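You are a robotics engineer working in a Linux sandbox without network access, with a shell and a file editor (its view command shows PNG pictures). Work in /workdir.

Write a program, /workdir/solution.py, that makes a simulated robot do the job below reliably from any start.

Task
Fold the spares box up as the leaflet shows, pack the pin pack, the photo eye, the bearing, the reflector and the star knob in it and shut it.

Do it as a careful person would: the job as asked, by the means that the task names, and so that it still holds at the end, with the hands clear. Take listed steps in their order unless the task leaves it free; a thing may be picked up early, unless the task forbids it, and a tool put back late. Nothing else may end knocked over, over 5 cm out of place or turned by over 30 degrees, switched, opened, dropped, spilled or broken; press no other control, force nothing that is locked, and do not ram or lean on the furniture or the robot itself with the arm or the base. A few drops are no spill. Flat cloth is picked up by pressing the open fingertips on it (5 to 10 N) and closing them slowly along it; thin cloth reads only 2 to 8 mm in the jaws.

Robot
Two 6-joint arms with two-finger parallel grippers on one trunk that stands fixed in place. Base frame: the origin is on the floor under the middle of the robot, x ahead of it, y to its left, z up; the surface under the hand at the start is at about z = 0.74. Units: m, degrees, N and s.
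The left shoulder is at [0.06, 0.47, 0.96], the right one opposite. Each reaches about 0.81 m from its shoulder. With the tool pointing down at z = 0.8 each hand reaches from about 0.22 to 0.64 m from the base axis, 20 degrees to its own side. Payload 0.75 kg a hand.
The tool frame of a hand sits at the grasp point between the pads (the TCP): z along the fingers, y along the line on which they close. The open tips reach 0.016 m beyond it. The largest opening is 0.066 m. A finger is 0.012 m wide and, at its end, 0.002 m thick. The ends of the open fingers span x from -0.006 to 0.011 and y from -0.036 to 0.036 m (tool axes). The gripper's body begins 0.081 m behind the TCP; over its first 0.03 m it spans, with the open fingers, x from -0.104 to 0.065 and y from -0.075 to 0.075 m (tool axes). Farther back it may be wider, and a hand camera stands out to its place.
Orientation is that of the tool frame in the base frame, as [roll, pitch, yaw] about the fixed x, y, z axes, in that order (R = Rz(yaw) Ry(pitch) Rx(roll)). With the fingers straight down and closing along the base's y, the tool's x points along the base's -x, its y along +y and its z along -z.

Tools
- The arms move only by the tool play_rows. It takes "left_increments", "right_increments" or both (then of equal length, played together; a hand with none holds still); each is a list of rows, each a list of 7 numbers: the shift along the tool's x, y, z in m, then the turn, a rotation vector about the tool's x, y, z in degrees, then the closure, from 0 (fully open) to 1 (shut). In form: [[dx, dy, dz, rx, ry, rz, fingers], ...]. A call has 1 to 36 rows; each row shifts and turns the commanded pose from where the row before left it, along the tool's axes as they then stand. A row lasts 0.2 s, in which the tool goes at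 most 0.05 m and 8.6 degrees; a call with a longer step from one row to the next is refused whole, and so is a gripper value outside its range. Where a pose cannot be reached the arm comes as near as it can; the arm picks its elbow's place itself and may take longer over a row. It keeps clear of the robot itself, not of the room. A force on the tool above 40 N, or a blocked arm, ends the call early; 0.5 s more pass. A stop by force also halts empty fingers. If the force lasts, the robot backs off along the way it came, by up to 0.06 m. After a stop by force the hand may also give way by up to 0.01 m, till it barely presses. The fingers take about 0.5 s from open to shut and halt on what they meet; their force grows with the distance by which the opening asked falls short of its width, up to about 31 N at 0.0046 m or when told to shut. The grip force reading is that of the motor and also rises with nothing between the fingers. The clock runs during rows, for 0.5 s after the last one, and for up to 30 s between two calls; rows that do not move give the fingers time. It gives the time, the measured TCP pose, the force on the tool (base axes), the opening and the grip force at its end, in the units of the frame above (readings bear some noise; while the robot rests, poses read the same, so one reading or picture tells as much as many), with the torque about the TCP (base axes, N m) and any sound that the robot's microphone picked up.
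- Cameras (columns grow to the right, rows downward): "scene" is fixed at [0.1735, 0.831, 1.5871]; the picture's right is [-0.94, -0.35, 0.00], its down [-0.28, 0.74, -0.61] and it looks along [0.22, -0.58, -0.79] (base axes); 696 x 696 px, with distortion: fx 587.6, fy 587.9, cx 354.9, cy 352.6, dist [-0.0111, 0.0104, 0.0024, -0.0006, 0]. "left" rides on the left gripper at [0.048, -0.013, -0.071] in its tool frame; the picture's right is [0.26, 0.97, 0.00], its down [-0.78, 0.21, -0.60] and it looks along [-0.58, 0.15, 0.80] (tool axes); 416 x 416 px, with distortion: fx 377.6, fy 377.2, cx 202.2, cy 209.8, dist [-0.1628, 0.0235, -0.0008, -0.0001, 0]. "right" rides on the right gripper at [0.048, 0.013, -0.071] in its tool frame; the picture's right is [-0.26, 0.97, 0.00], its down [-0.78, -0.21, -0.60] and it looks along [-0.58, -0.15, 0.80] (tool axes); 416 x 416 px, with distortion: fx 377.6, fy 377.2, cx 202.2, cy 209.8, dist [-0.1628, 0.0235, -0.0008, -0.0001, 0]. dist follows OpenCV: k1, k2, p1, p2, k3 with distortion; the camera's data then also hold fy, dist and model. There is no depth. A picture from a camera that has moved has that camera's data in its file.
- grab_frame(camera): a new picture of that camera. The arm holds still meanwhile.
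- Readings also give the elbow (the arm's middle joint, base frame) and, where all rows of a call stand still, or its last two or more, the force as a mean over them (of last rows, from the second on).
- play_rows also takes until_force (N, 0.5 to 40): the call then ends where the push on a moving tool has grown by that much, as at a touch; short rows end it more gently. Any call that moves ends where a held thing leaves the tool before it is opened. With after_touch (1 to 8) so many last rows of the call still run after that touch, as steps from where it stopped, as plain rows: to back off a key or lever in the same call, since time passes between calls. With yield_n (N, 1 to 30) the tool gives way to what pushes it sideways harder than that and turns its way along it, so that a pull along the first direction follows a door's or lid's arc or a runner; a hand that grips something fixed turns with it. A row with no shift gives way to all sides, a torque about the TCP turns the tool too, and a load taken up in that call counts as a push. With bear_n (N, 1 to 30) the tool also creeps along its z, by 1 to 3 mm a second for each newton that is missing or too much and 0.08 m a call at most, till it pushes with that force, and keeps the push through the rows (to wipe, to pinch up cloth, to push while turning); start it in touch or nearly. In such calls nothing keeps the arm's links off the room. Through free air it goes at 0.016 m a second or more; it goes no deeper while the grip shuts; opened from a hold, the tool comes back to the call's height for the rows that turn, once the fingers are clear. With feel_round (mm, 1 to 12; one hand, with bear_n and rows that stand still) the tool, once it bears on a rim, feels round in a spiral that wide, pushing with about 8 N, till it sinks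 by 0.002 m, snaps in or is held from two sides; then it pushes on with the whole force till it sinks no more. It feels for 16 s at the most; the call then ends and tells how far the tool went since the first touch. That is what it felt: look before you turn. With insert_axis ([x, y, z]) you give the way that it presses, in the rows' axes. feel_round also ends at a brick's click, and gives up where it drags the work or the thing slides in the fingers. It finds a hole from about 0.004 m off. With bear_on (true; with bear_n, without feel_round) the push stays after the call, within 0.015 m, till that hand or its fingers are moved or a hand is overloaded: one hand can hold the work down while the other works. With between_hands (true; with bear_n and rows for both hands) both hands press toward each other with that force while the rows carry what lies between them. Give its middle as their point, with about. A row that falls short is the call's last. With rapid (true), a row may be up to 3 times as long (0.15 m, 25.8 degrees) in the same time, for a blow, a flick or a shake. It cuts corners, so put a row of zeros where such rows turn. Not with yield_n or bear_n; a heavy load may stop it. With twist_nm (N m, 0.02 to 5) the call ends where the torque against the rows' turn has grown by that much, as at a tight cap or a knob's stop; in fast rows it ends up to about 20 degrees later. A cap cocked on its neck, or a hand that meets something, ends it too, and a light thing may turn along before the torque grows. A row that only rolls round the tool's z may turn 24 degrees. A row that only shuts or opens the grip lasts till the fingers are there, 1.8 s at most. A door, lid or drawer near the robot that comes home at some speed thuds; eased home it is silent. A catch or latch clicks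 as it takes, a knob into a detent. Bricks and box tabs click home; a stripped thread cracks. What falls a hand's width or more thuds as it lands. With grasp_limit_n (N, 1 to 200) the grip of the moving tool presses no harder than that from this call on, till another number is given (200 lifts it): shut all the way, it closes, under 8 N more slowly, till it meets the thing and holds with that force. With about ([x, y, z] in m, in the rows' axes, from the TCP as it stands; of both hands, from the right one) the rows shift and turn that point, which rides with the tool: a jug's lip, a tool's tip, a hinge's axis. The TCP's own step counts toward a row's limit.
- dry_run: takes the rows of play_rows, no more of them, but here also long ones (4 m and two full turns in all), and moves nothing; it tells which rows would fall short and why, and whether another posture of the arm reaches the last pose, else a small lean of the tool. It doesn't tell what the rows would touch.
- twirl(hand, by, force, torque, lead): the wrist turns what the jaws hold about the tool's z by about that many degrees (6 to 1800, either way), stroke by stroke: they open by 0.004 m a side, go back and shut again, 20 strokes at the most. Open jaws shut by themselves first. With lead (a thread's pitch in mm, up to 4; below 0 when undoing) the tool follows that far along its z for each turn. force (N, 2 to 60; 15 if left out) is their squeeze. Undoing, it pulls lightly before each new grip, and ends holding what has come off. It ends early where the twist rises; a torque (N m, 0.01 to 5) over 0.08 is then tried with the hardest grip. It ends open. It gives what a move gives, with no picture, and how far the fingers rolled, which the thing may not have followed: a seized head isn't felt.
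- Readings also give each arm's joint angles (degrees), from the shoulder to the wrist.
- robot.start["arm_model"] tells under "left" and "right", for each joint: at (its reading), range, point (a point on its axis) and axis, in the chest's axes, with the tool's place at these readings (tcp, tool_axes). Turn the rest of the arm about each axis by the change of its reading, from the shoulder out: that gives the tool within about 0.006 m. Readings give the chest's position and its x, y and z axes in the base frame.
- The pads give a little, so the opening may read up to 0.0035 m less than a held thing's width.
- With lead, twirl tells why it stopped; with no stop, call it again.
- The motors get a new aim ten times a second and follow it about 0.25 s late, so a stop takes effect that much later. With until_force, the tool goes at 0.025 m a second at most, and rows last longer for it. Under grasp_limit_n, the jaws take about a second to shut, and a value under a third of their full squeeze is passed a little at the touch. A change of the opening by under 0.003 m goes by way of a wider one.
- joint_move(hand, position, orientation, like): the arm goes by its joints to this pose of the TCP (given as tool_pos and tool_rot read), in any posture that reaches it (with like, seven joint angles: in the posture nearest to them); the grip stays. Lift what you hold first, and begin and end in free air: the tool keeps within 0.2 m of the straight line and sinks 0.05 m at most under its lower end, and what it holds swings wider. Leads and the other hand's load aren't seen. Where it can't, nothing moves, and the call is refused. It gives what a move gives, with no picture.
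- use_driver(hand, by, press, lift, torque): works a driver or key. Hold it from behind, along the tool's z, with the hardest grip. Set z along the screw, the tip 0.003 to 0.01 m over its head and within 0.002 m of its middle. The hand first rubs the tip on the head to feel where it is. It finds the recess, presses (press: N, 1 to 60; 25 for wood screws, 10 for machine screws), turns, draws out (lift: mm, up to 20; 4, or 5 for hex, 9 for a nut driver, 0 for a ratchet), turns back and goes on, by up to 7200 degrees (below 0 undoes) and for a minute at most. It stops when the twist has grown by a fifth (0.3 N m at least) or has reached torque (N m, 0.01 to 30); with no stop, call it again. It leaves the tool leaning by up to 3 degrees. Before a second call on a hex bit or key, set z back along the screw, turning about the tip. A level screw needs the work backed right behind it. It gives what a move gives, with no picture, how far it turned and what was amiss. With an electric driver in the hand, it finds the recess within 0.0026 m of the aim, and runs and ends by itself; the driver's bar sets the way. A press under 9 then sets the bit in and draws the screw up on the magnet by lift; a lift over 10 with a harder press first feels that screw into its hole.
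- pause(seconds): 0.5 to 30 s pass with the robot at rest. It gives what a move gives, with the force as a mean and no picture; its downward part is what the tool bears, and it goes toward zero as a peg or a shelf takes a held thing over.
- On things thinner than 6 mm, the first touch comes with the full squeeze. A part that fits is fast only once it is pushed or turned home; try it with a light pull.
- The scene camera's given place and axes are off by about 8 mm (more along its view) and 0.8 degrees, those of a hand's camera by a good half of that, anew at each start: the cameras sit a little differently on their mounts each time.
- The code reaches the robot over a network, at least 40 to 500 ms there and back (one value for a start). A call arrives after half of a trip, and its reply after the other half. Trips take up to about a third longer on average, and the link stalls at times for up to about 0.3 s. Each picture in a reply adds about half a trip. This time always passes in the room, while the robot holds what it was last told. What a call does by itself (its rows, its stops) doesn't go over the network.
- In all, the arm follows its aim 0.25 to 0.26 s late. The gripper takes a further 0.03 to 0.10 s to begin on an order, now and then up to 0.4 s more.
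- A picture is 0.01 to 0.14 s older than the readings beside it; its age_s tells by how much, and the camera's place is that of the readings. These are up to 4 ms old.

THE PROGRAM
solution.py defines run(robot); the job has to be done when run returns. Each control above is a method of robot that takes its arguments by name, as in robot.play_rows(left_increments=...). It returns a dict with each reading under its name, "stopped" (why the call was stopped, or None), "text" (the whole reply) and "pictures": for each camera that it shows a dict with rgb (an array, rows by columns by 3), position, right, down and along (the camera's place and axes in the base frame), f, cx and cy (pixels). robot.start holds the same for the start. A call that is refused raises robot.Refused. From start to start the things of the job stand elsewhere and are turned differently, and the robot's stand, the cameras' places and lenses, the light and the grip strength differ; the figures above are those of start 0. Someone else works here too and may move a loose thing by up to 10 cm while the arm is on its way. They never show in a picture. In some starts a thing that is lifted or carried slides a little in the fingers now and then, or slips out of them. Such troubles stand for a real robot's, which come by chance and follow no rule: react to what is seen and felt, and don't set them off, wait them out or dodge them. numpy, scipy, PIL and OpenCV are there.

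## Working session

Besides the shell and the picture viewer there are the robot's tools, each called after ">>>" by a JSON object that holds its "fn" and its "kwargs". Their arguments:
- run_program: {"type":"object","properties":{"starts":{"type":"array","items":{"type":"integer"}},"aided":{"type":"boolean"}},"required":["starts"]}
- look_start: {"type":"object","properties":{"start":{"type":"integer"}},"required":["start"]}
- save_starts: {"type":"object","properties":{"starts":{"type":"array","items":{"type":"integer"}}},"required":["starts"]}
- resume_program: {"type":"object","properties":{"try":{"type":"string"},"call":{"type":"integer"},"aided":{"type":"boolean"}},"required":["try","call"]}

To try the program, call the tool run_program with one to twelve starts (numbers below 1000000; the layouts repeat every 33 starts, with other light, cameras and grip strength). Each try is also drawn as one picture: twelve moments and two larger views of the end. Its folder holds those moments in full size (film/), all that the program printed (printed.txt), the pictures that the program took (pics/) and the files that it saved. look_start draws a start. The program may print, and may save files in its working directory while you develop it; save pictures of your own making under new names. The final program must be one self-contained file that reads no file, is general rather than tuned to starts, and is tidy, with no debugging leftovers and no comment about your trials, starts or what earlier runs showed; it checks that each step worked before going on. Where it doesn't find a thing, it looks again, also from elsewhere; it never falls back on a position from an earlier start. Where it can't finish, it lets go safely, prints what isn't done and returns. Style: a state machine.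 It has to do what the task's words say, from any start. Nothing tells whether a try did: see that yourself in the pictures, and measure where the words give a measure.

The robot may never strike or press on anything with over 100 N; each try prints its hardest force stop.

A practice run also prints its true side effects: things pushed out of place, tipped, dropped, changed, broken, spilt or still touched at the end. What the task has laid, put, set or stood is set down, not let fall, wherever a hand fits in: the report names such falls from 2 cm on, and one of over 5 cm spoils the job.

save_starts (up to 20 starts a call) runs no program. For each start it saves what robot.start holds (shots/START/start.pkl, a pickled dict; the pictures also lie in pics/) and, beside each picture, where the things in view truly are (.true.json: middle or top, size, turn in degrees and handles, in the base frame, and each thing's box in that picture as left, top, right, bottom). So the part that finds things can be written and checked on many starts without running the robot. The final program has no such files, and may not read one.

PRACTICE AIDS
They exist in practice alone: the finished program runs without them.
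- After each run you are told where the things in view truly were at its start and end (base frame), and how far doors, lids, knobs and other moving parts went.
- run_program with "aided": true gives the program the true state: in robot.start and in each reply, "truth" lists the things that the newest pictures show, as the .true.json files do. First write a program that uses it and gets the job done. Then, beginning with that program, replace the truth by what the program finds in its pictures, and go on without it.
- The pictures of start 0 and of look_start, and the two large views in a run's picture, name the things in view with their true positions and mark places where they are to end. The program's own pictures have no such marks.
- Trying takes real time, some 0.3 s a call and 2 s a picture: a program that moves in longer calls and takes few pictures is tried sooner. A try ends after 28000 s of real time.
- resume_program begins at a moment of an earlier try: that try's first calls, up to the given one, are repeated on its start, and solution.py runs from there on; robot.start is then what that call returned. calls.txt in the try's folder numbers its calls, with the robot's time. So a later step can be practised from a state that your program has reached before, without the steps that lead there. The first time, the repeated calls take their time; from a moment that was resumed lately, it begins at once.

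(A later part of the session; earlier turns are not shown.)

```bash
cd /workdir && wc -l lib/* && cat mk && cat lib/x_dev.py && cat tmp/fake.py
```

```text
   152 lib/a_geo.py
    84 lib/b_box.py
   176 lib/c_see.py
   185 lib/d_est.py
   200 lib/e_arm.py
    59 lib/f_fold.py
   100 lib/g_find.py
   109 lib/h_parts.py
   204 lib/i_bench.py
   210 lib/j_handle.py
   268 lib/k_folder.py
   265 lib/l_job.py
   104 lib/x_dev.py
  2116 total
#!/bin/bash
# mk [-s STOPSTATE] [-r NNN_startS/ck_N] [-e dev/eX.py] | mk final
cd /workdir
if [ "$1" = final ]; then cat lib/[a-w]_*.py > solution.py; python -c "import ast;ast.parse(open('solution.py').read())"; exit; fi
S=None; R=; E=/dev/null
while getopts "s:r:e:" o; do case $o in s) S="'$OPTARG'";; r) R=$OPTARG;; e) E=$OPTARG;; esac; done
cat lib/[a-w]_*.py lib/x_dev.py $E > solution.py; echo "STOP=$S" >> solution.py
if [ -n "$R" ]; then echo "RESUME='$(base64 -w0 runs/$R.pkl)'" >> solution.py; else echo "RESUME=None" >> solution.py; fi
python -c "import ast;ast.parse(open('solution.py').read())"


import pickle, time, traceback
np.set_printoptions(precision=1,suppress=True,linewidth=200)
TN={'left side':'side-','right side':'side+','left front ear':'front ear-','right front ear':'front ear+','left back ear':'back ear-','right back ear':'back ear+','front wall':'front','wall top':'top','inner wall':'inner','back wall':'back','lid':'lid','left lid wing':'wing-','right lid wing':'wing+','lid flap':'flap'}
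PARTN=('pin pack','photo eye','bearing','reflector','star knob')
KINDS=('Belief','Arm','Table','Part','Job')
def freeze(o,memo):
    if type(o).__name__ in KINDS:
        if id(o) not in memo:
            memo[id(o)]=d={'__kind':type(o).__name__}
            d.update({k:freeze(v,memo) for k,v in o.__dict__.items() if k not in('robot','readings')})
        return memo[id(o)]
    if type(o) is dict: return {k:freeze(v,memo) for k,v in o.items()}
    if type(o) in(list,tuple): return type(o)(freeze(v,memo) for v in o)
    return o
def thaw(o,memo):
    if type(o) is dict and '__kind' in o:
        if id(o) not in memo:
            C=globals()[o['__kind']]; memo[id(o)]=x=C.__new__(C)
            x.__dict__.update({k:thaw(v,memo) for k,v in o.items() if k!='__kind'})
        return memo[id(o)]
    if type(o) is dict: return {k:thaw(v,memo) for k,v in o.items()}
    if type(o) in(list,tuple): return type(o)(thaw(v,memo) for v in o)
    return o
def slim(r): return {k:v for k,v in r.items() if k not in('pictures','truth','arm_model')}
LOG=open('log.txt','w')
def say(*a,loud=False):
    print(*a,file=LOG,flush=True)
    if loud: _print(*a)
_print=print
class Spy:
    def __init__(s,robot): s.r=robot; s.start=robot.start; s.Refused=robot.Refused; s.log=[]; s.parts={}; s.last=robot.start; s.fold=dict.fromkeys(CREASES,0.0); s.box=None; s.n=0; s.note(robot.start); s.job=None; s.seen={}
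    def note(s,r):
        for t in r.get('truth',[]):
            if t['name'] in PARTN: s.parts[t['name']]=t
            if t['name']=='spares box': s.box=t
            elif t['name'][11:] in TN: s.fold[TN[t['name'][11:]]]=t['now']; getattr(s,'seen',{})[TN[t['name'][11:]]]=s.n
    def __getattr__(s,name):
        if name=='seen': raise AttributeError
        def call(**kw):
            r=getattr(s.r,name)(**kw); s.n+=1
            if name=='grab_frame':
                s.note(r); c=kw['camera']; pic=dict(r['pictures'][c]); pic['png']=cv2.imencode('.png',pic.pop('rgb'))[1].tobytes()
                s.log.append(dict(tag=s.job.state,cam=c,pic=pic,n=s.n,last=slim(s.last),truth={t['name']:t for t in r.get('truth',[])},fold=dict(s.fold),belief=freeze(s.job.belief.copy(),{}),unsure=dict(s.job.unsure)))
            else:
                s.last=r
                for l in r['text'].split('\n'):
                    if l and not l.startswith(('time:','left_','right_','chest','stops so')) and 'joints allow' not in l: say(f'   MSG#{s.n}',l[:130])
            return r
        return call
def truth_line(g):
    s=g.robot; b=g.box
    if not s.box: return ''
    d=from_metres(s.box['centre'])-b.p
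    return f"err{d[:2]} {wrap(s.box['yaw']-b.yaw):.1f} "+' '.join(f'{k}={b.fold[k]:.0f}({a:.0f})' for k,a in s.fold.items() if abs(a-b.fold[k])>3.5 and s.seen.get(k,-9)>s.n-3)
def spy_on(C,name,after=None,before=None):
    f=getattr(C,name)
    def g(self,*a,**k):
        if before: before(self,*a,**k)
        r=f(self,*a,**k)
        if after: after(self,r,*a,**k)
        return r
    setattr(C,name,g)
def believed(g,belief,views):
    say(f"  #{g.robot.n} look {'+'.join(v.camera[0] for v in views)} {belief.matched.sum()}/{belief.missed.sum()} {truth_line(g)}",' '.join(f'->{k}={belief.box.fold[k]:.0f}' for k in g._u))
spy_on(Bench,'believe',after=lambda g,r,b,v:believed(g,b,v),before=lambda g,b,v:setattr(g,'_u',list(g.unsure)))
def fitted(g,r,*a,**k):
    if r.agreement()<0.55: say(f'  #{g.robot.n} poor fit {r.matched.sum()}/{r.missed.sum()}')
spy_on(Bench,'best_fit',after=fitted)
for nm in ('shift','stow','take'): spy_on(Handler,nm,before=lambda g,*a,nm=nm:say(f' #{g.robot.n} {nm}',[getattr(x,'name',x if isinstance(x,str) else np.round(x)) for x in a if np.ndim(x)==0]))
for nm in ('carry','drag'): spy_on(Handler,nm,before=lambda g,a,nm=nm:say(f' #{g.robot.n} {nm} from',g.box.p[:2],round(g.box.yaw),'to',getattr(a,'p',a)[:2]))
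spy_on(Folder,'work',before=lambda g,c,*a:say(f' #{g.robot.n} work {c.name} {c.fold:.0f} along{c.along} pitch{c.pitch} at',g.box.p[:2],round(g.box.yaw)))
for nm in ('sweep','roll','lift_lid','push_up','lean_lid','tuck'): spy_on(Folder,nm,before=lambda g,*a,nm=nm:say(f' #{g.robot.n} {nm}',*a))
spy_on(Rig,'insist',after=lambda g,r,h,*a:say('   insist',h,r,g.arm[h].push))
def spotted(p,r,view,reach):
    s=SPY[0]; t=s.parts.get(p.name)
    if view.camera!='scene' or not r or not t or np.linalg.norm((from_metres(t['centre'])-p.p)[:2])>12: say(f'   spot {p.name} {view.camera[0]} {r}',*([p.p[:2],'err',(from_metres(t['centre'])-p.p)[:2],round(wrap(t['yaw']-p.yaw,180)) if p.period else '',f"z{t['centre'][2]*1000-740:.0f} tilt{t['tilt']}"] if t and p.p is not None else []))
spy_on(Part,'spot',after=spotted)
SPY=[]
def print(*a,**k):
    if k: return _print(*a,**k)
    say(f'#{SPY[0].n}',*a,loud=True)
def stepping(g):
    s=g.robot
    pickle.dump(dict(job=freeze(g,{}),readings=slim(g.readings),n=s.n,fold=s.fold,box=s.box,parts=s.parts),open(f'ck_{s.n}.pkl','wb'))
    tag='recover' if g.shaken else g.state
    if tag!=getattr(s,'tag_'): say(f"#{s.n} t={g.readings['time']:.0f} [{time.time()-T0:.0f}s cpu {time.process_time()-C0:.0f}] {tag}",loud=False); s.tag_=tag
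    if STOP and g.state==STOP and not g.shaken: raise KeyboardInterrupt
spy_on(Job,'step',before=stepping)
def run(robot):
    global T0,C0
    T0=time.time(); C0=time.process_time(); spy=Spy(robot); spy.tag_=None; SPY[:]=[spy]
    if RESUME:
        import base64; st=pickle.loads(base64.b64decode(RESUME)); g=thaw(st['job'],{}); g.robot=spy; g.readings=st['readings']; spy.fold,spy.box,spy.n,spy.parts=st['fold'],st['box'],st['n'],st['parts']
        for old,new in zip(g.parts,spare_parts()): old.__dict__.update({k:v for k,v in new.__dict__.items() if k not in('p','yaw','packed')})
    else: g=Job(spy)
    spy.job=g
    try: main(g) if 'main' in globals() else g.run()
    except KeyboardInterrupt: pass
    except Exception: say(traceback.format_exc()[-1500:],loud=True)
    finally:
        say(f"END #{spy.n} t={g.readings['time']:.0f} real {time.time()-T0:.0f}s cpu {time.process_time()-C0:.0f}s",g.state,dict(g.visits),loud=True)
        pickle.dump(spy.log,open('log.pkl','wb'))
"""dry run of solution.py with an ideal robot and ideal perception. usage: fake.py START..."""
import pickle,sys,copy,numpy as np,json,os,time
from scipy.spatial.transform import Rotation as Ro
class Fake:
    class Refused(Exception): pass
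    def __init__(s,n):
        s.start=pickle.load(open(f'/workdir/shots/{n}/start.pkl','rb')); s.r={k:v for k,v in s.start.items() if k not in('pictures','arm_model')}
        s.truth={t['name']:t for t in json.load(open(f'/workdir/shots/{n}/pics/000_scene.true.json'))['things']}; s.rows=0; s.pics=0; s.min={'left':2,'right':2}; s.worst=99
        s.seat={}
        for h in('left','right'):
            R=s.R(h); P=s.start['pictures'][h]; s.seat[h]={k:R.T@(np.array(P[k])-(np.array(s.r[h+'_tool_pos']) if k=='position' else 0)) for k in('position','right','down','along')}
    def R(s,h): return Ro.from_euler('xyz',s.r[h+'_tool_rot'],degrees=True).as_matrix()
    def out(s): return dict(s.r,stopped=None,text='',pictures={})
    def play_rows(s,**kw):
        for h in('left','right'):
            for row in kw.get(h+'_increments',[]):
                assert np.all(np.isfinite(row))
                R=s.R(h); s.r[h+'_tool_pos']=list(np.array(s.r[h+'_tool_pos'])+R@row[:3]); s.r[h+'_tool_rot']=list(Ro.from_matrix(R@Ro.from_rotvec(row[3:6],degrees=True).as_matrix()).as_euler('xyz',degrees=True)); s.r[h+'_opening']=max(s.min[h]/1000,0.066*(1-row[6])); s.rows+=1; s.r['time']+=0.2
            if h+'_increments' in kw:
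                a=G['SPY'][0].job.arm[h]; p,R=G['forward'](h,a.goal); s.r[h+'_tool_pos']=G['to_metres'](p-16*R[:,2]); s.r[h+'_tool_rot']=list(Ro.from_matrix(R).as_euler('xyz',degrees=True))
        s.r['left_wrist_torque']=s.r['right_wrist_torque']=[0,0,0]
        return s.out()
    def pause(s,**kw): return s.out()
    def grab_frame(s,camera):
        P=dict(s.start['pictures'][camera]); s.pics+=1; P['rgb']=P['rgb'][:8,:8]
        if camera!='scene':
            R=s.R(camera)
            for k,v in s.seat[camera].items(): P[k]=list(R@v+(np.array(s.r[camera+'_tool_pos']) if k=='position' else 0))
        return dict(s.out(),pictures={camera:P})
if __name__=='__main__':
    os.makedirs('/tmp/f',exist_ok=True); os.chdir('/tmp/f'); G={}; exec(compile(open('/workdir/solution.py').read(),'solution.py','exec'),G)
    def fit(s,v,w=0): s.matched=np.full(15,100); s.missed=np.zeros(15,int); return s
    G['Belief'].fit=fit; G['Belief'].fit_fingertips=lambda s,v,o:True; G['Belief'].take_in=lambda *a:None; G['search_box']=lambda v,b,y:[b]; G['Part'].spot=lambda s,v,r:True
    J=G['Job']; fm=G['from_metres']
    def stock(g):
        if g.box_found: return
        t=f.truth['spares box']; g.belief.expect_box(fm(t['centre']),t['yaw']); g.box_found=True
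        if n in (0,5,14):
            g.table.right={0:-310,5:-338,14:-216}[n]
            if n: T=g.table; T.front=np.array([(620 if n==5 else 720,y,0) for y in (range(-30,480,16) if n==5 else range(270,750,16))],float); T.leaflet=np.concatenate([T.front+(0.3*z,0,z) for z in range(0,330,25)])
        for p in g.parts:
            t=f.truth.get(p.name,{'centre':[.33,-.2,0],'yaw':0}); p.p=fm(t['centre'])*(1,1,0); p.yaw=t['yaw']
    J.take_stock=stock
    take=J.take
    def take2(g,h,part,*a): f.min[h]=part.width; return take(g,h,part,*a)
    J.take=take2; sd=J.set_down
    def sd2(g,h,*a): sd(g,h,*a); f.min[h]=2; G['say']('   down',a[0])
    J.set_down=sd2; roll=J.roll; J.roll=lambda g:roll(g) or True
    G['MOST_TROUBLES']=2
    for n in map(int,sys.argv[1:]):
        f=Fake(n); G['LOG']=open(f'/tmp/f/log{n}.txt','w'); out=[]; G['_print']=lambda *a,**k:print(*a,**k) if k else out.append(' '.join(map(str,a)))
        G['run'](f); L=open(f'/tmp/f/log{n}.txt').read()
        print(n,'rows',f.rows,'pics',f.pics,'shifts',L.count(' shift '),'carry',L.count(' carry '),'drag',L.count(' drag '),' | '.join(o[:400] if 'END' not in o else o.split('{')[0] for o in out if 'folded, packed' not in o),flush=True)
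```

```bash
cd /workdir && cat lib/a_geo.py lib/b_box.py
```

```text
import copy
from collections import Counter
from itertools import product

import cv2
import numpy as np
from scipy.spatial.transform import Rotation

# Lengths are in millimetres and angles in degrees; heights count from the table top.
TABLE_HEIGHT = 740.0
X, Y, Z = np.eye(3)


# ---------------------------------------------------------------- geometry

def vec(*values):
    return np.array(values, float)


def unit(v):
    return np.asarray(v, float) / np.linalg.norm(v)


def rot(v):
    """The rotation matrix of a rotation vector."""
    return cv2.Rodrigues(np.radians(np.asarray(v, float)))[0]


def rotvec(R):
    return Rotation.from_matrix(R).as_rotvec(degrees=True)


def heading(a):
    return vec(np.cos(np.radians(a)), np.sin(np.radians(a)), 0)


def bearing(v):
    return np.degrees(np.arctan2(v[1], v[0]))


def wrap(a, period=360):
    return (a + period / 2) % period - period / 2


def sin(a):
    return np.sin(np.radians(a))


def cos(a):
    return np.cos(np.radians(a))


def from_metres(p):
    return np.array(p, float) * 1000 - TABLE_HEIGHT * Z


def to_metres(p):
    return [float(v) for v in (p + TABLE_HEIGHT * Z) / 1000]


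def tool(yaw, lean=0, towards=0):
    """Fingers down with the hand camera looking towards the heading yaw; the tips then swing by lean towards a heading."""
    return rot(-lean * heading(towards + 90)) @ rot(yaw * Z) @ np.diag([-1., 1, -1])


# ---------------------------------------------------------------- arm kinematics (poses are those of the fingertips)

HANDS = ('left', 'right')
OTHER = {'left': 'right', 'right': 'left'}
MIRROR = {'left': -1, 'right': 1}
SHOULDER = {'left': vec(60, 470, 220), 'right': vec(60, -470, 220)}
UPPER_ARM, FOREARM, HAND_LENGTH, BEND = 305.9, 300.0, 215.7, 11.31
TIP_BEYOND_TCP = 16.0


def chain(hand, q):
    """Points on the six joint axes, the axes, and the pose of the fingertips."""
    m = MIRROR[hand]
    waist = rot(m * q[0] * Z)
    fore = waist @ rot((q[1] + q[2]) * Y)
    rolled = fore @ rot(m * q[3] * Z)
    R = rolled @ rot(q[4] * Y) @ rot(m * q[5] * Z)
    elbow = SHOULDER[hand] + UPPER_ARM * (waist @ rot((q[1] + BEND) * Y))[:, 2]
    wrist = elbow + FOREARM * fore[:, 2]
    points = np.array([SHOULDER[hand], SHOULDER[hand], elbow, wrist, wrist, wrist])
    axes = np.array([m * Z, waist[:, 1], waist[:, 1], m * fore[:, 2], rolled[:, 1], m * R[:, 2]])
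    return points, axes, wrist + HAND_LENGTH * R[:, 2], R


def forward(hand, q):
    return chain(hand, q)[2:]


def jacobian(hand, q):
    """Shift of the tips (mm) and turn of the hand (degrees) for one degree of each joint."""
    points, axes, p, _ = chain(hand, q)
    return np.radians(np.cross(axes, p - points)).T, axes.T


def inverse(hand, p, R):
    """The six joint angles of a pose, or None beyond the arm's length."""
    m = MIRROR[hand]
    w = p - HAND_LENGTH * R[:, 2] - SHOULDER[hand]
    d = np.linalg.norm(w)
    if d > UPPER_ARM + FOREARM - 0.1:
        return None
    slope = np.degrees(np.arccos(w[2] / d))
    a = slope - np.degrees(np.arccos((UPPER_ARM ** 2 + d * d - FOREARM ** 2) / (2 * UPPER_ARM * d)))
    b = slope + np.degrees(np.arccos((FOREARM ** 2 + d * d - UPPER_ARM ** 2) / (2 * FOREARM * d)))
    M = (rot(bearing(w) * Z) @ rot(b * Y)).T @ R
    return vec(m * bearing(w), a - BEND, b - a + BEND, m * bearing(M[:, 2]),
               np.degrees(np.arccos(np.clip(M[2, 2], -1, 1))), m * bearing([-M[2, 0], M[2, 1]]))


def room(hand, p, R):
    """How many degrees a pose leaves before the nearest joint limit or straight joint (below 0: out of reach)."""
    q = inverse(hand, p, R)
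    if q is None:
        return -np.linalg.norm(p - HAND_LENGTH * R[:, 2] - SHOULDER[hand]) + UPPER_ARM + FOREARM - 10
    return min((q - vec(-175, -104, 20, -175, 6, -175)).min(), (vec(175, 70, 178, 175, 126, 175) - q).min())


BODY_FRONT, BODY_TOP, LINK_RADIUS = 177.0, 185.0, 35.0
CORNERS = np.array(list(product((0, 1), repeat=3)))


def hand_blocks(gap):
    """Blocks (lowest and highest corner, in tool axes from the fingertips) that hold the fingers, gripper and camera."""
    half = gap / 2
    return np.array([((-6, -half - 8, -14), (11, half + 8, 0)), ((-8, -half - 19, -40), (11, half + 19, -14)),
                     ((-12, -0.6 * half - 30, -97), (12, 0.6 * half + 30, -40)), ((-25, -75, -135), (25, 75, -97)),
                     ((-104, -27, -150), (-25, 27, -100)), ((25, -32, -110), (65, 32, -73)), ((-35, -35, -230), (35, 35, -135))])


def block_corners(blocks, p, R):
    return p + (blocks[:, :1] + CORNERS * (blocks[:, 1:] - blocks[:, :1])) @ R.T


def distance_to_line(points, start, end):
    way = end - start
    along = np.clip((points - start) @ way / (way @ way), 0, 1)
    return np.linalg.norm(points - start - along[..., None] * way, axis=-1)


def clearance(hand, p, R, blocks, cloud):
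    """How far a reachable pose keeps hand and forearm from a cloud of points, the robot's body and the table."""
    corners = block_corners(blocks, p, R)
    body = np.maximum(corners[..., 0] - BODY_FRONT, corners[..., 2] - BODY_TOP).min()
    local = ((cloud - p) @ R)[:, None]
    things = np.linalg.norm(np.maximum(0, np.maximum(blocks[:, 0] - local, local - blocks[:, 1])), axis=2).min()
    elbow, wrist = chain(hand, inverse(hand, p, R))[0][2:4]
    return min(body, corners[3:7, :, 2].min(), things - 3, distance_to_line(cloud, elbow, wrist).min() - LINK_RADIUS)


# ---------------------------------------------------------------- the box

CARD = 3.0


def both_ways(half):
    """An outline from its half on the +x side."""
    return half + [(-x, y) for x, y in reversed(half)]


def box_panels():
    """Each panel of the flat blank: its parent, a point of its crease, the way out from the crease, its outline.

    The base is centred on the origin and +y points to the lid. Names end in + or - by their side of the x axis.
    """
    panels = {
        'base': (None, (0, 0), (0, 0), both_ways([(86.5, -79), (86.5, 79)])),
        'front': ('base', (0, -79), (0, -1), both_ways([(87.2, -126.3), (87.2, -84), (86, -79)])),
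        'top': ('front', (0, -124), (0, -1), both_ways([(83.3, -131), (83.3, -124)])),
        'inner': ('top', (0, -131), (0, -1), both_ways([(80.2, -175), (83.5, -131)])),
        'back': ('base', (0, 79), (0, 1), both_ways([(85.7, 79), (85.7, 124)])),
        'lid': ('back', (0, 124), (0, 1), both_ways([(82.5, 124), (82.5, 272.5)])),
        'flap': ('lid', (0, 272.5), (0, 1), both_ways([(77, 272.5), (65.5, 310)])),
    }
    paired = {
        'side': ('base', (86.5, 0), (1, 0), [(86.5, -76), (131.5, -76), (131.5, 76), (86.5, 76)]),
        'front ear': ('side', (109, -76), (0, -1), [(88.5, -136), (119.5, -136), (129.5, -115), (129.5, -76), (88.5, -76)]),
        'back ear': ('side', (109, 76), (0, 1), [(88.5, 76), (129.5, 76), (129.5, 109), (119, 129), (88.5, 129)]),
        'wing': ('lid', (82.5, 200), (1, 0), [(82.5, 130), (94, 135), (103, 145), (119, 172), (119, 252), (82.5, 267)]),
    }
    for sign, mark in ((1, '+'), (-1, '-')):
        for name, (parent, at, out, outline) in paired.items():
            panels[name + mark] = (parent + mark if parent in paired else parent, (sign * at[0], at[1]),
                                   (sign * out[0], out[1]), [(sign * x, y) for x, y in outline][::sign])
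    return panels


PANELS = box_panels()
NAMES = list(PANELS)
CREASES = NAMES[1:]


def carried_by(name):
    """The creases between the base and a panel."""
    return [] if name == 'base' else [name] + carried_by(PANELS[name][0])


class Box:
    """Where the box stands (p: the middle of the base's underside, R: its axes) and how far each crease is folded."""

    def __init__(self, p, R, fold=None):
        self.p, self.R = np.array(p, float), np.array(R, float)
        self.fold = {**dict.fromkeys(CREASES, 0.0), **(fold or {})}

    def but(self, fold=None):
        return Box(self.p, self.R, {**self.fold, **(fold or {})})

    @property
    def yaw(self):
        return bearing(self.R[:, 0])

    def at(self, x, y, z=0):
        return self.p + self.R @ vec(x, y, z)

    def local(self, point):
        return (point - self.p) @ self.R

    def frames(self):
        """For each panel the turn and shift that take the flat blank's middle plane to its place."""
        frames = {'base': (self.R, self.at(0, 0, CARD / 2))}
        for name in CREASES:
            parent, at, out, _ = PANELS[name]
            R, t = frames[parent]
            turn = rot(self.fold[name] * vec(out[1], -out[0], 0))
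            at = vec(*at, 0)
            frames[name] = R @ turn, t + R @ (at - turn @ at)
        return frames

    def on(self, name, x, y, z=0):
        """A point of the flat blank (z from its middle plane) as it now lies with its panel."""
        R, t = self.frames()[name]
        return t + R @ vec(x, y, z)
```

```bash
cd /workdir && cat lib/c_see.py lib/d_est.py
```

```text
# ---------------------------------------------------------------- pictures

def sample(image, uv):
    uv = np.asarray(uv, np.float32)
    flat = uv.reshape(len(uv), -1, 2)
    return cv2.remap(image, flat[..., 0], flat[..., 1], cv2.INTER_LINEAR, borderMode=cv2.BORDER_REPLICATE).reshape(
        uv.shape[:-1] + image.shape[2:])


def disc(radius):
    return cv2.getStructuringElement(cv2.MORPH_ELLIPSE, (2 * radius + 1,) * 2)


class View:
    """A picture freed of distortion, with its camera's place p and axes R (columns: right, down, along)."""

    def __init__(self, camera, picture):
        self.camera = camera
        self.focal = vec(picture['f'], picture.get('fy', picture['f']))
        self.centre = vec(picture['cx'], picture['cy'])
        K = np.array([[self.focal[0], 0, self.centre[0]], [0, self.focal[1], self.centre[1]], [0, 0, 1]])
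        self.rgb = cv2.undistort(np.ascontiguousarray(picture['rgb']), K, np.array(picture.get('dist', [0] * 5), float))
        self.size = len(self.rgb)
        u, _, vt = np.linalg.svd(np.array([picture['right'], picture['down'], picture['along']]).T)
        self.p, self.R = from_metres(picture['position']), u @ vt
        self.soft = cv2.GaussianBlur(self.rgb.astype(np.float32), (0, 0), 0.7)
        red, blue = self.soft[..., 0], self.soft[..., 2]
        self.tan = (red - blue) / (red + blue + 120)
        dark = ((self.soft.max(2) < 75) & (self.tan < 0.08)).astype(np.uint8)
        thick = 2 if camera == 'scene' else 5
        self.hidden = cv2.dilate(cv2.morphologyEx(dark, cv2.MORPH_OPEN, disc(thick)), disc(thick)).astype(np.float32)
        self.arms = np.zeros_like(self.hidden)

    def project(self, points):
        local = (np.asarray(points) - self.p) @ self.R
        return local[..., :2] / np.maximum(local[..., 2:], 1) * self.focal + self.centre

    def rays(self, uv):
        plane = (np.asarray(uv, float) - self.centre) / self.focal
        return np.concatenate([plane, np.ones_like(plane[..., :1])], -1) @ self.R.T

    def at_height(self, uv, z):
        rays = self.rays(uv)
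        return self.p + rays * ((z - self.p[2]) / rays[..., 2:])

    def inside(self, uv, margin=0):
        return np.all((uv > margin) & (uv < self.size - 1 - margin), -1)


# ---------------------------------------------------------------- fitting the box to pictures

TABS = [[(s * 32, -178.5), (s * 61.5, -178.5), (s * 64, -175), (s * 30, -175)][::s] for s in (1, -1)]
SLOTS = [[(s * 29, -75.3), (s * 29, -71.3), (s * 64.7, -71.3), (s * 64.7, -75.3)][::s] for s in (1, -1)]
SHEETS = [(name, PANELS[name][3]) for name in NAMES] + [('inner', tab) for tab in TABS]


def sides_of(outline):
    """Starting corners, directions, lengths and outward normals of an anticlockwise outline."""
    corners = np.array(outline, float)
    along = np.roll(corners, -1, 0) - corners
    length = np.linalg.norm(along, axis=1)
    along /= length[:, None]
    return corners, along, length, along[:, ::-1] * (1, -1)


def within(outline, xy, margin=0.0):
    corners, _, _, out = sides_of(outline)
    return np.all(xy @ out.T - (corners * out).sum(1) < margin, -1)


def rim_points(spacing=3.0):
    """Points along all panel borders in the flat blank: panel, place, outward normal and whether it is a cut edge."""
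    rows = []
    for name, outline in SHEETS + [('base', slot) for slot in SLOTS]:
        for corner, along, length, out in zip(*sides_of(outline)):
            count = int((length - 2) / spacing + 1)
            for t in (np.arange(count) + 0.5) / count * (length - 2) + 1:
                rows.append((NAMES.index(name), *(corner + t * along), *out))
    rows = np.array(rows)
    beyond = rows[:, 1:3] + 0.5 * rows[:, 3:5]
    joined = np.any([within(outline, beyond) for _, outline in SHEETS], 0)
    cut = ~joined | np.any([within(slot[::-1], beyond) for slot in SLOTS], 0)
    return rows[:, 0].astype(int), np.c_[rows[:, 1:3], 0 * cut], np.c_[rows[:, 3:5], 0 * cut], cut


RIM_PANEL, RIM_POINT, RIM_OUT, RIM_CUT = rim_points()
CARRIES = np.array([[crease in carried_by(name) for crease in CREASES] for name in NAMES])


def card_depth(frames, view, uv):
    """How far along each pixel's ray the first card face lies, and that face's panel (-1 for none)."""
    rays = view.rays(uv)
    depth, panel = np.full(len(uv), np.inf), np.full(len(uv), -1)
    for name, outline in SHEETS:
        R, t = frames[name]
        eye, way = (view.p - t) @ R, rays @ R
        reach = (np.sign(eye[2]) * CARD / 2 - eye[2]) / (way[:, 2] + 1e-9)
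        xy = eye[:2] + way[:, :2] * reach[:, None]
        hit = (reach > 0) & (reach < depth) & within(outline, xy, 0.01)
        if name == 'base':
            hit &= ~np.any([within(slot[::-1], xy) for slot in SLOTS], 0)
        depth[hit], panel[hit] = reach[hit], NAMES.index(name)
    return depth, panel


def visible_rim(box, view):
    """The rim points at which this view should show tan card ending: place, pixel, outward pixel normal, panel."""
    frames = box.frames()
    R = np.array([frames[name][0] for name in NAMES])[RIM_PANEL]
    t = np.array([frames[name][1] for name in NAMES])[RIM_PANEL]
    middle, out, normal = t + np.einsum('nij,nj->ni', R, RIM_POINT), np.einsum('nij,nj->ni', R, RIM_OUT), R[:, :, 2]
    face = normal * np.sign(((view.p - middle) * normal).sum(1))[:, None]
    points = middle + face * CARD / 2
    uv = view.project(points)
    depth = (points - view.p) @ view.R[:, 2]
    along = view.project(points + np.cross(normal, out)) - uv
    across = along[:, ::-1] * (1, -1) / (np.linalg.norm(along, axis=1)[:, None] + 1e-9)
    spread = ((view.project(points + out) - uv) * across).sum(1)
    across *= np.sign(spread)[:, None]
    dark_width = ((view.project(points - face * CARD) - uv) * across).sum(1)
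    keep = view.inside(uv, 3) & (depth > 30) & (np.abs(spread) > 0.08)
    points, uv, across, panel, depth = points[keep], uv[keep], across[keep], RIM_PANEL[keep], depth[keep]
    dark = (RIM_CUT & (dark_width > 1.5))[keep]
    seen = (card_depth(frames, view, uv - 0.5 * across)[1] == panel) & (card_depth(frames, view, uv - 2.5 * across)[1] >= 0)
    behind = card_depth(frames, view, uv + 1.5 * across)[0]
    clear = np.isinf(behind) & np.isinf(card_depth(frames, view, uv + 0.5 * across)[0])
    keep = seen & (clear | (dark & (behind > depth + 1.5)))
    return points[keep], uv[keep], across[keep], panel[keep]


def find_borders(view, uv, across, reach):
    """For each expected border the offset at which the card really ends; also whether it was found or is hidden."""
    reach = np.broadcast_to(reach, len(uv))[:, None]
    steps = np.arange(-np.ceil(reach.max()) - 1.5, reach.max() + 1.6, 0.5)
    line = uv[:, None] + steps[:, None] * across[:, None]
    tan = sample(view.tan, line)
    drop = tan[:, :-4] - tan[:, 4:]
    steps, line = steps[2:-2], line[:, 2:-2]
    peak = (drop[:, 1:-1] >= drop[:, :-2]) & (drop[:, 1:-1] > drop[:, 2:]) & (drop[:, 1:-1] > 0.035)
    peak &= (sample(view.hidden, line[:, 1:-1]) < 0.5) & view.inside(line[:, 1:-1], 2) & (np.abs(steps[1:-1]) <= reach)
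    score = peak * np.minimum(drop[:, 1:-1], 0.1) * np.exp(-(steps[1:-1] / reach) ** 2 * 2)
    best = score.argmax(1) + 1
    a, b, c = (drop[np.arange(len(uv)), best + k] for k in (-1, 0, 1))
    offset = steps[best] + 0.25 * (a - c) / np.minimum(a - 2 * b + c, -1e-6)
    return offset, score.max(1) > 0, sample(view.hidden, uv) > 0.5


def pixel_slopes(view, points, across):
    """Pixels along each normal for one millimetre of each point's shift."""
    local = (points - view.p) @ view.R
    weighted = across * view.focal
    return np.c_[weighted, -(weighted * local[:, :2]).sum(1) / local[:, 2]] / local[:, 2:] @ view.R.T


def rigid_columns(slopes, points, pivot):
    return np.c_[slopes, np.radians(np.cross(points - pivot, slopes))]


def box_cloud(box):
    """Points along all the borders of the box's panels and across the lid."""
    frames = box.frames()
    R, t = (np.array([frames[name][k] for name in NAMES])[RIM_PANEL[::4]] for k in (0, 1))
    lid = np.array(list(product(range(-60, 61, 20), range(140, 261, 20), [0]))) @ frames['lid'][0].T + frames['lid'][1]
    return np.r_[t + np.einsum('nij,nj->ni', R, RIM_POINT[::4]), lid]


def hull_of(points):
    return cv2.convexHull(points[:, :2].astype(np.float32))[:, 0].astype(float)


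def outside(hull, points):
    """How far points lie outside an anticlockwise convex outline, seen from above."""
    corners, _, _, out = sides_of(hull)
    return (points[..., :2] @ out.T - (corners * out).sum(1)).max(-1)


# ---------------------------------------------------------------- what is known of the arms, the cameras and the box

OFFSET = {'left': slice(0, 6), 'right': slice(18, 24)}
PLAY = {'left': slice(6, 12), 'right': slice(24, 30)}
MOUNT = {'left': slice(12, 18), 'right': slice(30, 36), 'scene': slice(36, 42)}
STAND, FOLDS = slice(42, 48), slice(48, 62)
OFFSET_SPREAD, PLAY_SPREAD = vec(0.8, 0.4, 0.5, 2.5, 1.5, 2), vec(0.08, 0.08, 0.1, 0.25, 0.25, 0.2)


def read_pose(readings, hand):
    R = Rotation.from_euler('xyz', readings[hand + '_tool_rot'], degrees=True).as_matrix()
    return from_metres(readings[hand + '_tool_pos']) + TIP_BEYOND_TCP * R[:, 2], R


class Belief:
    """A Kalman filter over the joints' offsets and play, the cameras' mounts, the box's place and its creases."""

    def __init__(self, start):
        arm = np.r_[OFFSET_SPREAD, PLAY_SPREAD, 4, 4, 4, 0.4, 0.4, 0.4]
        self.x = np.zeros(FOLDS.stop)
        self.P = np.diag(np.r_[arm, arm, 7, 7, 9, 0.7, 0.7, 0.7, 10, 10, 0.1, 0.05, 0.05, 3, np.full(len(CREASES), 0.2)] ** 2)
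        self.matched = self.missed = np.zeros(len(NAMES))
        self.seat = {}
        for hand in HANDS:
            p, R = read_pose(start, hand)
            view = View(hand, start['pictures'][hand])
            self.seat[hand] = (view.p - p) @ R, R.T @ view.R

    def copy(self):
        twin = copy.copy(self)
        twin.x, twin.P = self.x.copy(), self.P.copy()
        return twin

    @property
    def box(self):
        stand = self.x[STAND]
        return Box(stand[:3], rot(stand[3:] * (1, 1, 0)) @ rot(stand[5] * Z), dict(zip(CREASES, self.x[FOLDS])))

    def offsets(self, hand):
        return self.x[OFFSET[hand]] + self.x[PLAY[hand]]

    def reset(self, where, mean, spread):
        self.x[where] = mean
        self.P[where, :] = self.P[:, where] = 0
        index = np.arange(len(self.x))[where]
        self.P[index, index] = np.square(spread)

    def expect_box(self, p=None, yaw=None, shift=5.0, turn=2.0, tilt=0.3):
        """The box may have moved: take it to stand about here, on the table."""
        p = self.box.p if p is None else p
        yaw = self.x[STAND][5] if yaw is None else yaw
        self.reset(STAND, [p[0], p[1], 0, 0, 0, yaw], [shift, shift, 0.1 + tilt, tilt, tilt, turn])

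    def expect_fold(self, name, angle=None, spread=5.0):
        index = FOLDS.start + CREASES.index(name)
        self.reset(index, self.x[index] if angle is None else angle, spread)

    def loosen_folds(self, spread):
        index = np.arange(FOLDS.start, FOLDS.stop)
        self.P[index, index] += spread ** 2

    def agreement(self, crease=None):
        """The share of the expected borders that the last fit found, of the whole box or beyond a crease."""
        panels = slice(None) if crease is None else CARRIES[:, CREASES.index(crease)]
        return self.matched[panels].sum() / (self.matched[panels].sum() + self.missed[panels].sum() + 5)

    @property
    def merit(self):
        return self.matched.sum() - self.missed.sum() / 2

    def adopt(self, view):
        """Notes the joint readings behind a new picture."""
        view.given = view.p, view.R
        if view.camera in HANDS:
            at, axes = self.seat[view.camera]
            R = view.R @ axes.T
            view.joints = inverse(view.camera, view.p - R @ at, R)
            self.reset(PLAY[view.camera], 0, PLAY_SPREAD)
        self.place(view)
        return view

    def place(self, view):
        """Puts a view's camera where it is believed to have been."""
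        mount = self.x[MOUNT[view.camera]]
        if view.camera == 'scene':
            view.p, view.R = view.given[0] + mount[:3], rot(mount[3:]) @ view.given[1]
        else:
            at, axes = self.seat[view.camera]
            view.chain = chain(view.camera, view.joints + self.offsets(view.camera))
            p, R = view.chain[2:]
            view.p, view.R = p + R @ (at + mount[:3]), R @ rot(mount[3:]) @ axes

    def camera_columns(self, view, points, slopes, on_hand=False):
        """How the state moves fixed points (or points that ride on the hand) across a picture."""
        J = np.zeros((len(points), len(self.x)))
        mount = -rigid_columns(slopes, points, view.p)
        if view.camera in HANDS:
            pivots, axes, _, R = view.chain
            mount = np.c_[mount[:, :3] @ R, mount[:, 3:] @ R]
            if not on_hand:
                turns = np.radians(np.cross(points[:, None] - pivots, slopes[:, None]))
                J[:, OFFSET[view.camera]] = J[:, PLAY[view.camera]] = -(turns * axes).sum(2)
        J[:, MOUNT[view.camera]] = mount
        return J

    def rim_columns(self, view, points, across, panel):
        box = self.box
        slopes = pixel_slopes(view, points, across)
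        J = self.camera_columns(view, points, slopes)
        J[:, STAND] = rigid_columns(slopes, points, box.p)
        frames = box.frames()
        for k, name in enumerate(CREASES):
            (R, t), (_, at, out, _) = frames[name], PANELS[name]
            turn = np.radians(np.cross(points - t - R @ vec(*at, 0), slopes)) @ R @ vec(out[1], -out[0], 0)
            J[:, FOLDS.start + k] = turn * CARRIES[panel, k]
        return J

    def observe(self, J, miss, spread):
        gain = self.P @ J.T @ np.linalg.inv(J @ self.P @ J.T + np.eye(len(J)) * spread ** 2)
        self.x += gain @ miss
        self.P -= gain @ J @ self.P

    def fit_fingertips(self, view, opening):
        """Finds the camera's shift on its mount from the corners of the open fingertips; tells whether they were seen."""
        p, R = view.chain[2:]
        m = -MIRROR[view.camera]
        corners = np.array([p + R @ vec(7.5, side * m * (opening / 2 + 1), 0) for side in (-1, 1)])
        window = np.stack(np.meshgrid(*[np.arange(-55, 55, 0.5)] * 2), -1)
        misses = []
        for uv, way in zip(view.project(corners), (unit((0.8 * m, -0.6)), unit((-0.15 * m, -1)))):
            light = sample(view.soft.sum(2), window + uv)
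            _, labels, stats, _ = cv2.connectedComponentsWithStats((light < np.percentile(light, [3, 60]).mean()).astype(np.uint8))
            finger = window[labels == 1 + stats[1:, cv2.CC_STAT_AREA].argmax()]
            misses.append(finger[finger @ way > (finger @ way).max() - 0.4].mean(0))
        points, across = np.repeat(corners, 2, 0), np.tile(np.eye(2), (2, 1))
        J = self.camera_columns(view, points, pixel_slopes(view, points, across), on_hand=True)
        miss = np.ravel(misses)
        if miss @ np.linalg.solve(J @ self.P @ J.T + np.eye(4) * 4, miss) > 22:
            return False
        self.observe(J, miss, 2.0)
        self.place(view)
        return True

    def take_in(self, view, seen):
        """Takes in a rough sighting: the box as it seems to stand in this view."""
        spots = [(x, y) for x in (-70, 70) for y in (-70, 70)]
        aim = self.box.local(view.at_height(view.centre, 0))
        points, apparent = (np.repeat([box.at(aim[0] + x, aim[1] + y) for x, y in spots], 2, 0) for box in (self.box, seen))
        across = np.tile(np.eye(2), (len(spots), 1))
        miss = ((view.project(apparent) - view.project(points)) * across).sum(1)
        self.observe(self.rim_columns(view, points, across, np.zeros(len(points), int)), miss, 14.0)
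        self.place(view)

    def fit(self, views, widest=40):
        """Fits the box's borders to the views, and counts by panel the border points that match and that do not."""
        prior, weight = self.x.copy(), np.linalg.inv(self.P)
        self.matched = self.missed = np.zeros(len(NAMES))
        for limit in [r for r in (40, 30, 20, 14, 9, 6, 4) if r <= widest] + [3, 3]:
            borders = [border for view in views if (border := self.borders(view, limit))]
            if not borders:
                self.x = prior
                return self
            J, miss, reach, found, hidden, panel = map(np.concatenate, zip(*borders))
            scale, step = np.maximum(reach / 5, 0.7), np.zeros(len(prior))
            for soften in (3, 2, 1, 1):
                w = found / (1 + ((miss - J @ step) / (soften * scale)) ** 2) / (3 * scale) ** 2
                H = J.T @ (J * w[:, None]) + weight
                step = np.linalg.solve(H, J.T @ (w * miss) - weight @ (self.x - prior))
            self.x += step
        self.P = np.linalg.inv(H)
        good = found & (np.abs(miss - J @ step) < 1.5)
        self.matched, self.missed = (np.bincount(panel[which], minlength=len(NAMES)) for which in (good, ~good & ~hidden))
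        return self

    def borders(self, view, limit):
        self.place(view)
        points, uv, across, panel = visible_rim(self.box, view)
        if len(points) == 0:
            return None
        J = self.rim_columns(view, points, across, panel)
        reach = np.clip(2.5 * np.sqrt(((J @ self.P) * J).sum(1)), 3, limit)
        offset, found, hidden = find_borders(view, uv, across, reach)
        return J, offset * found, reach, found, hidden, panel
```

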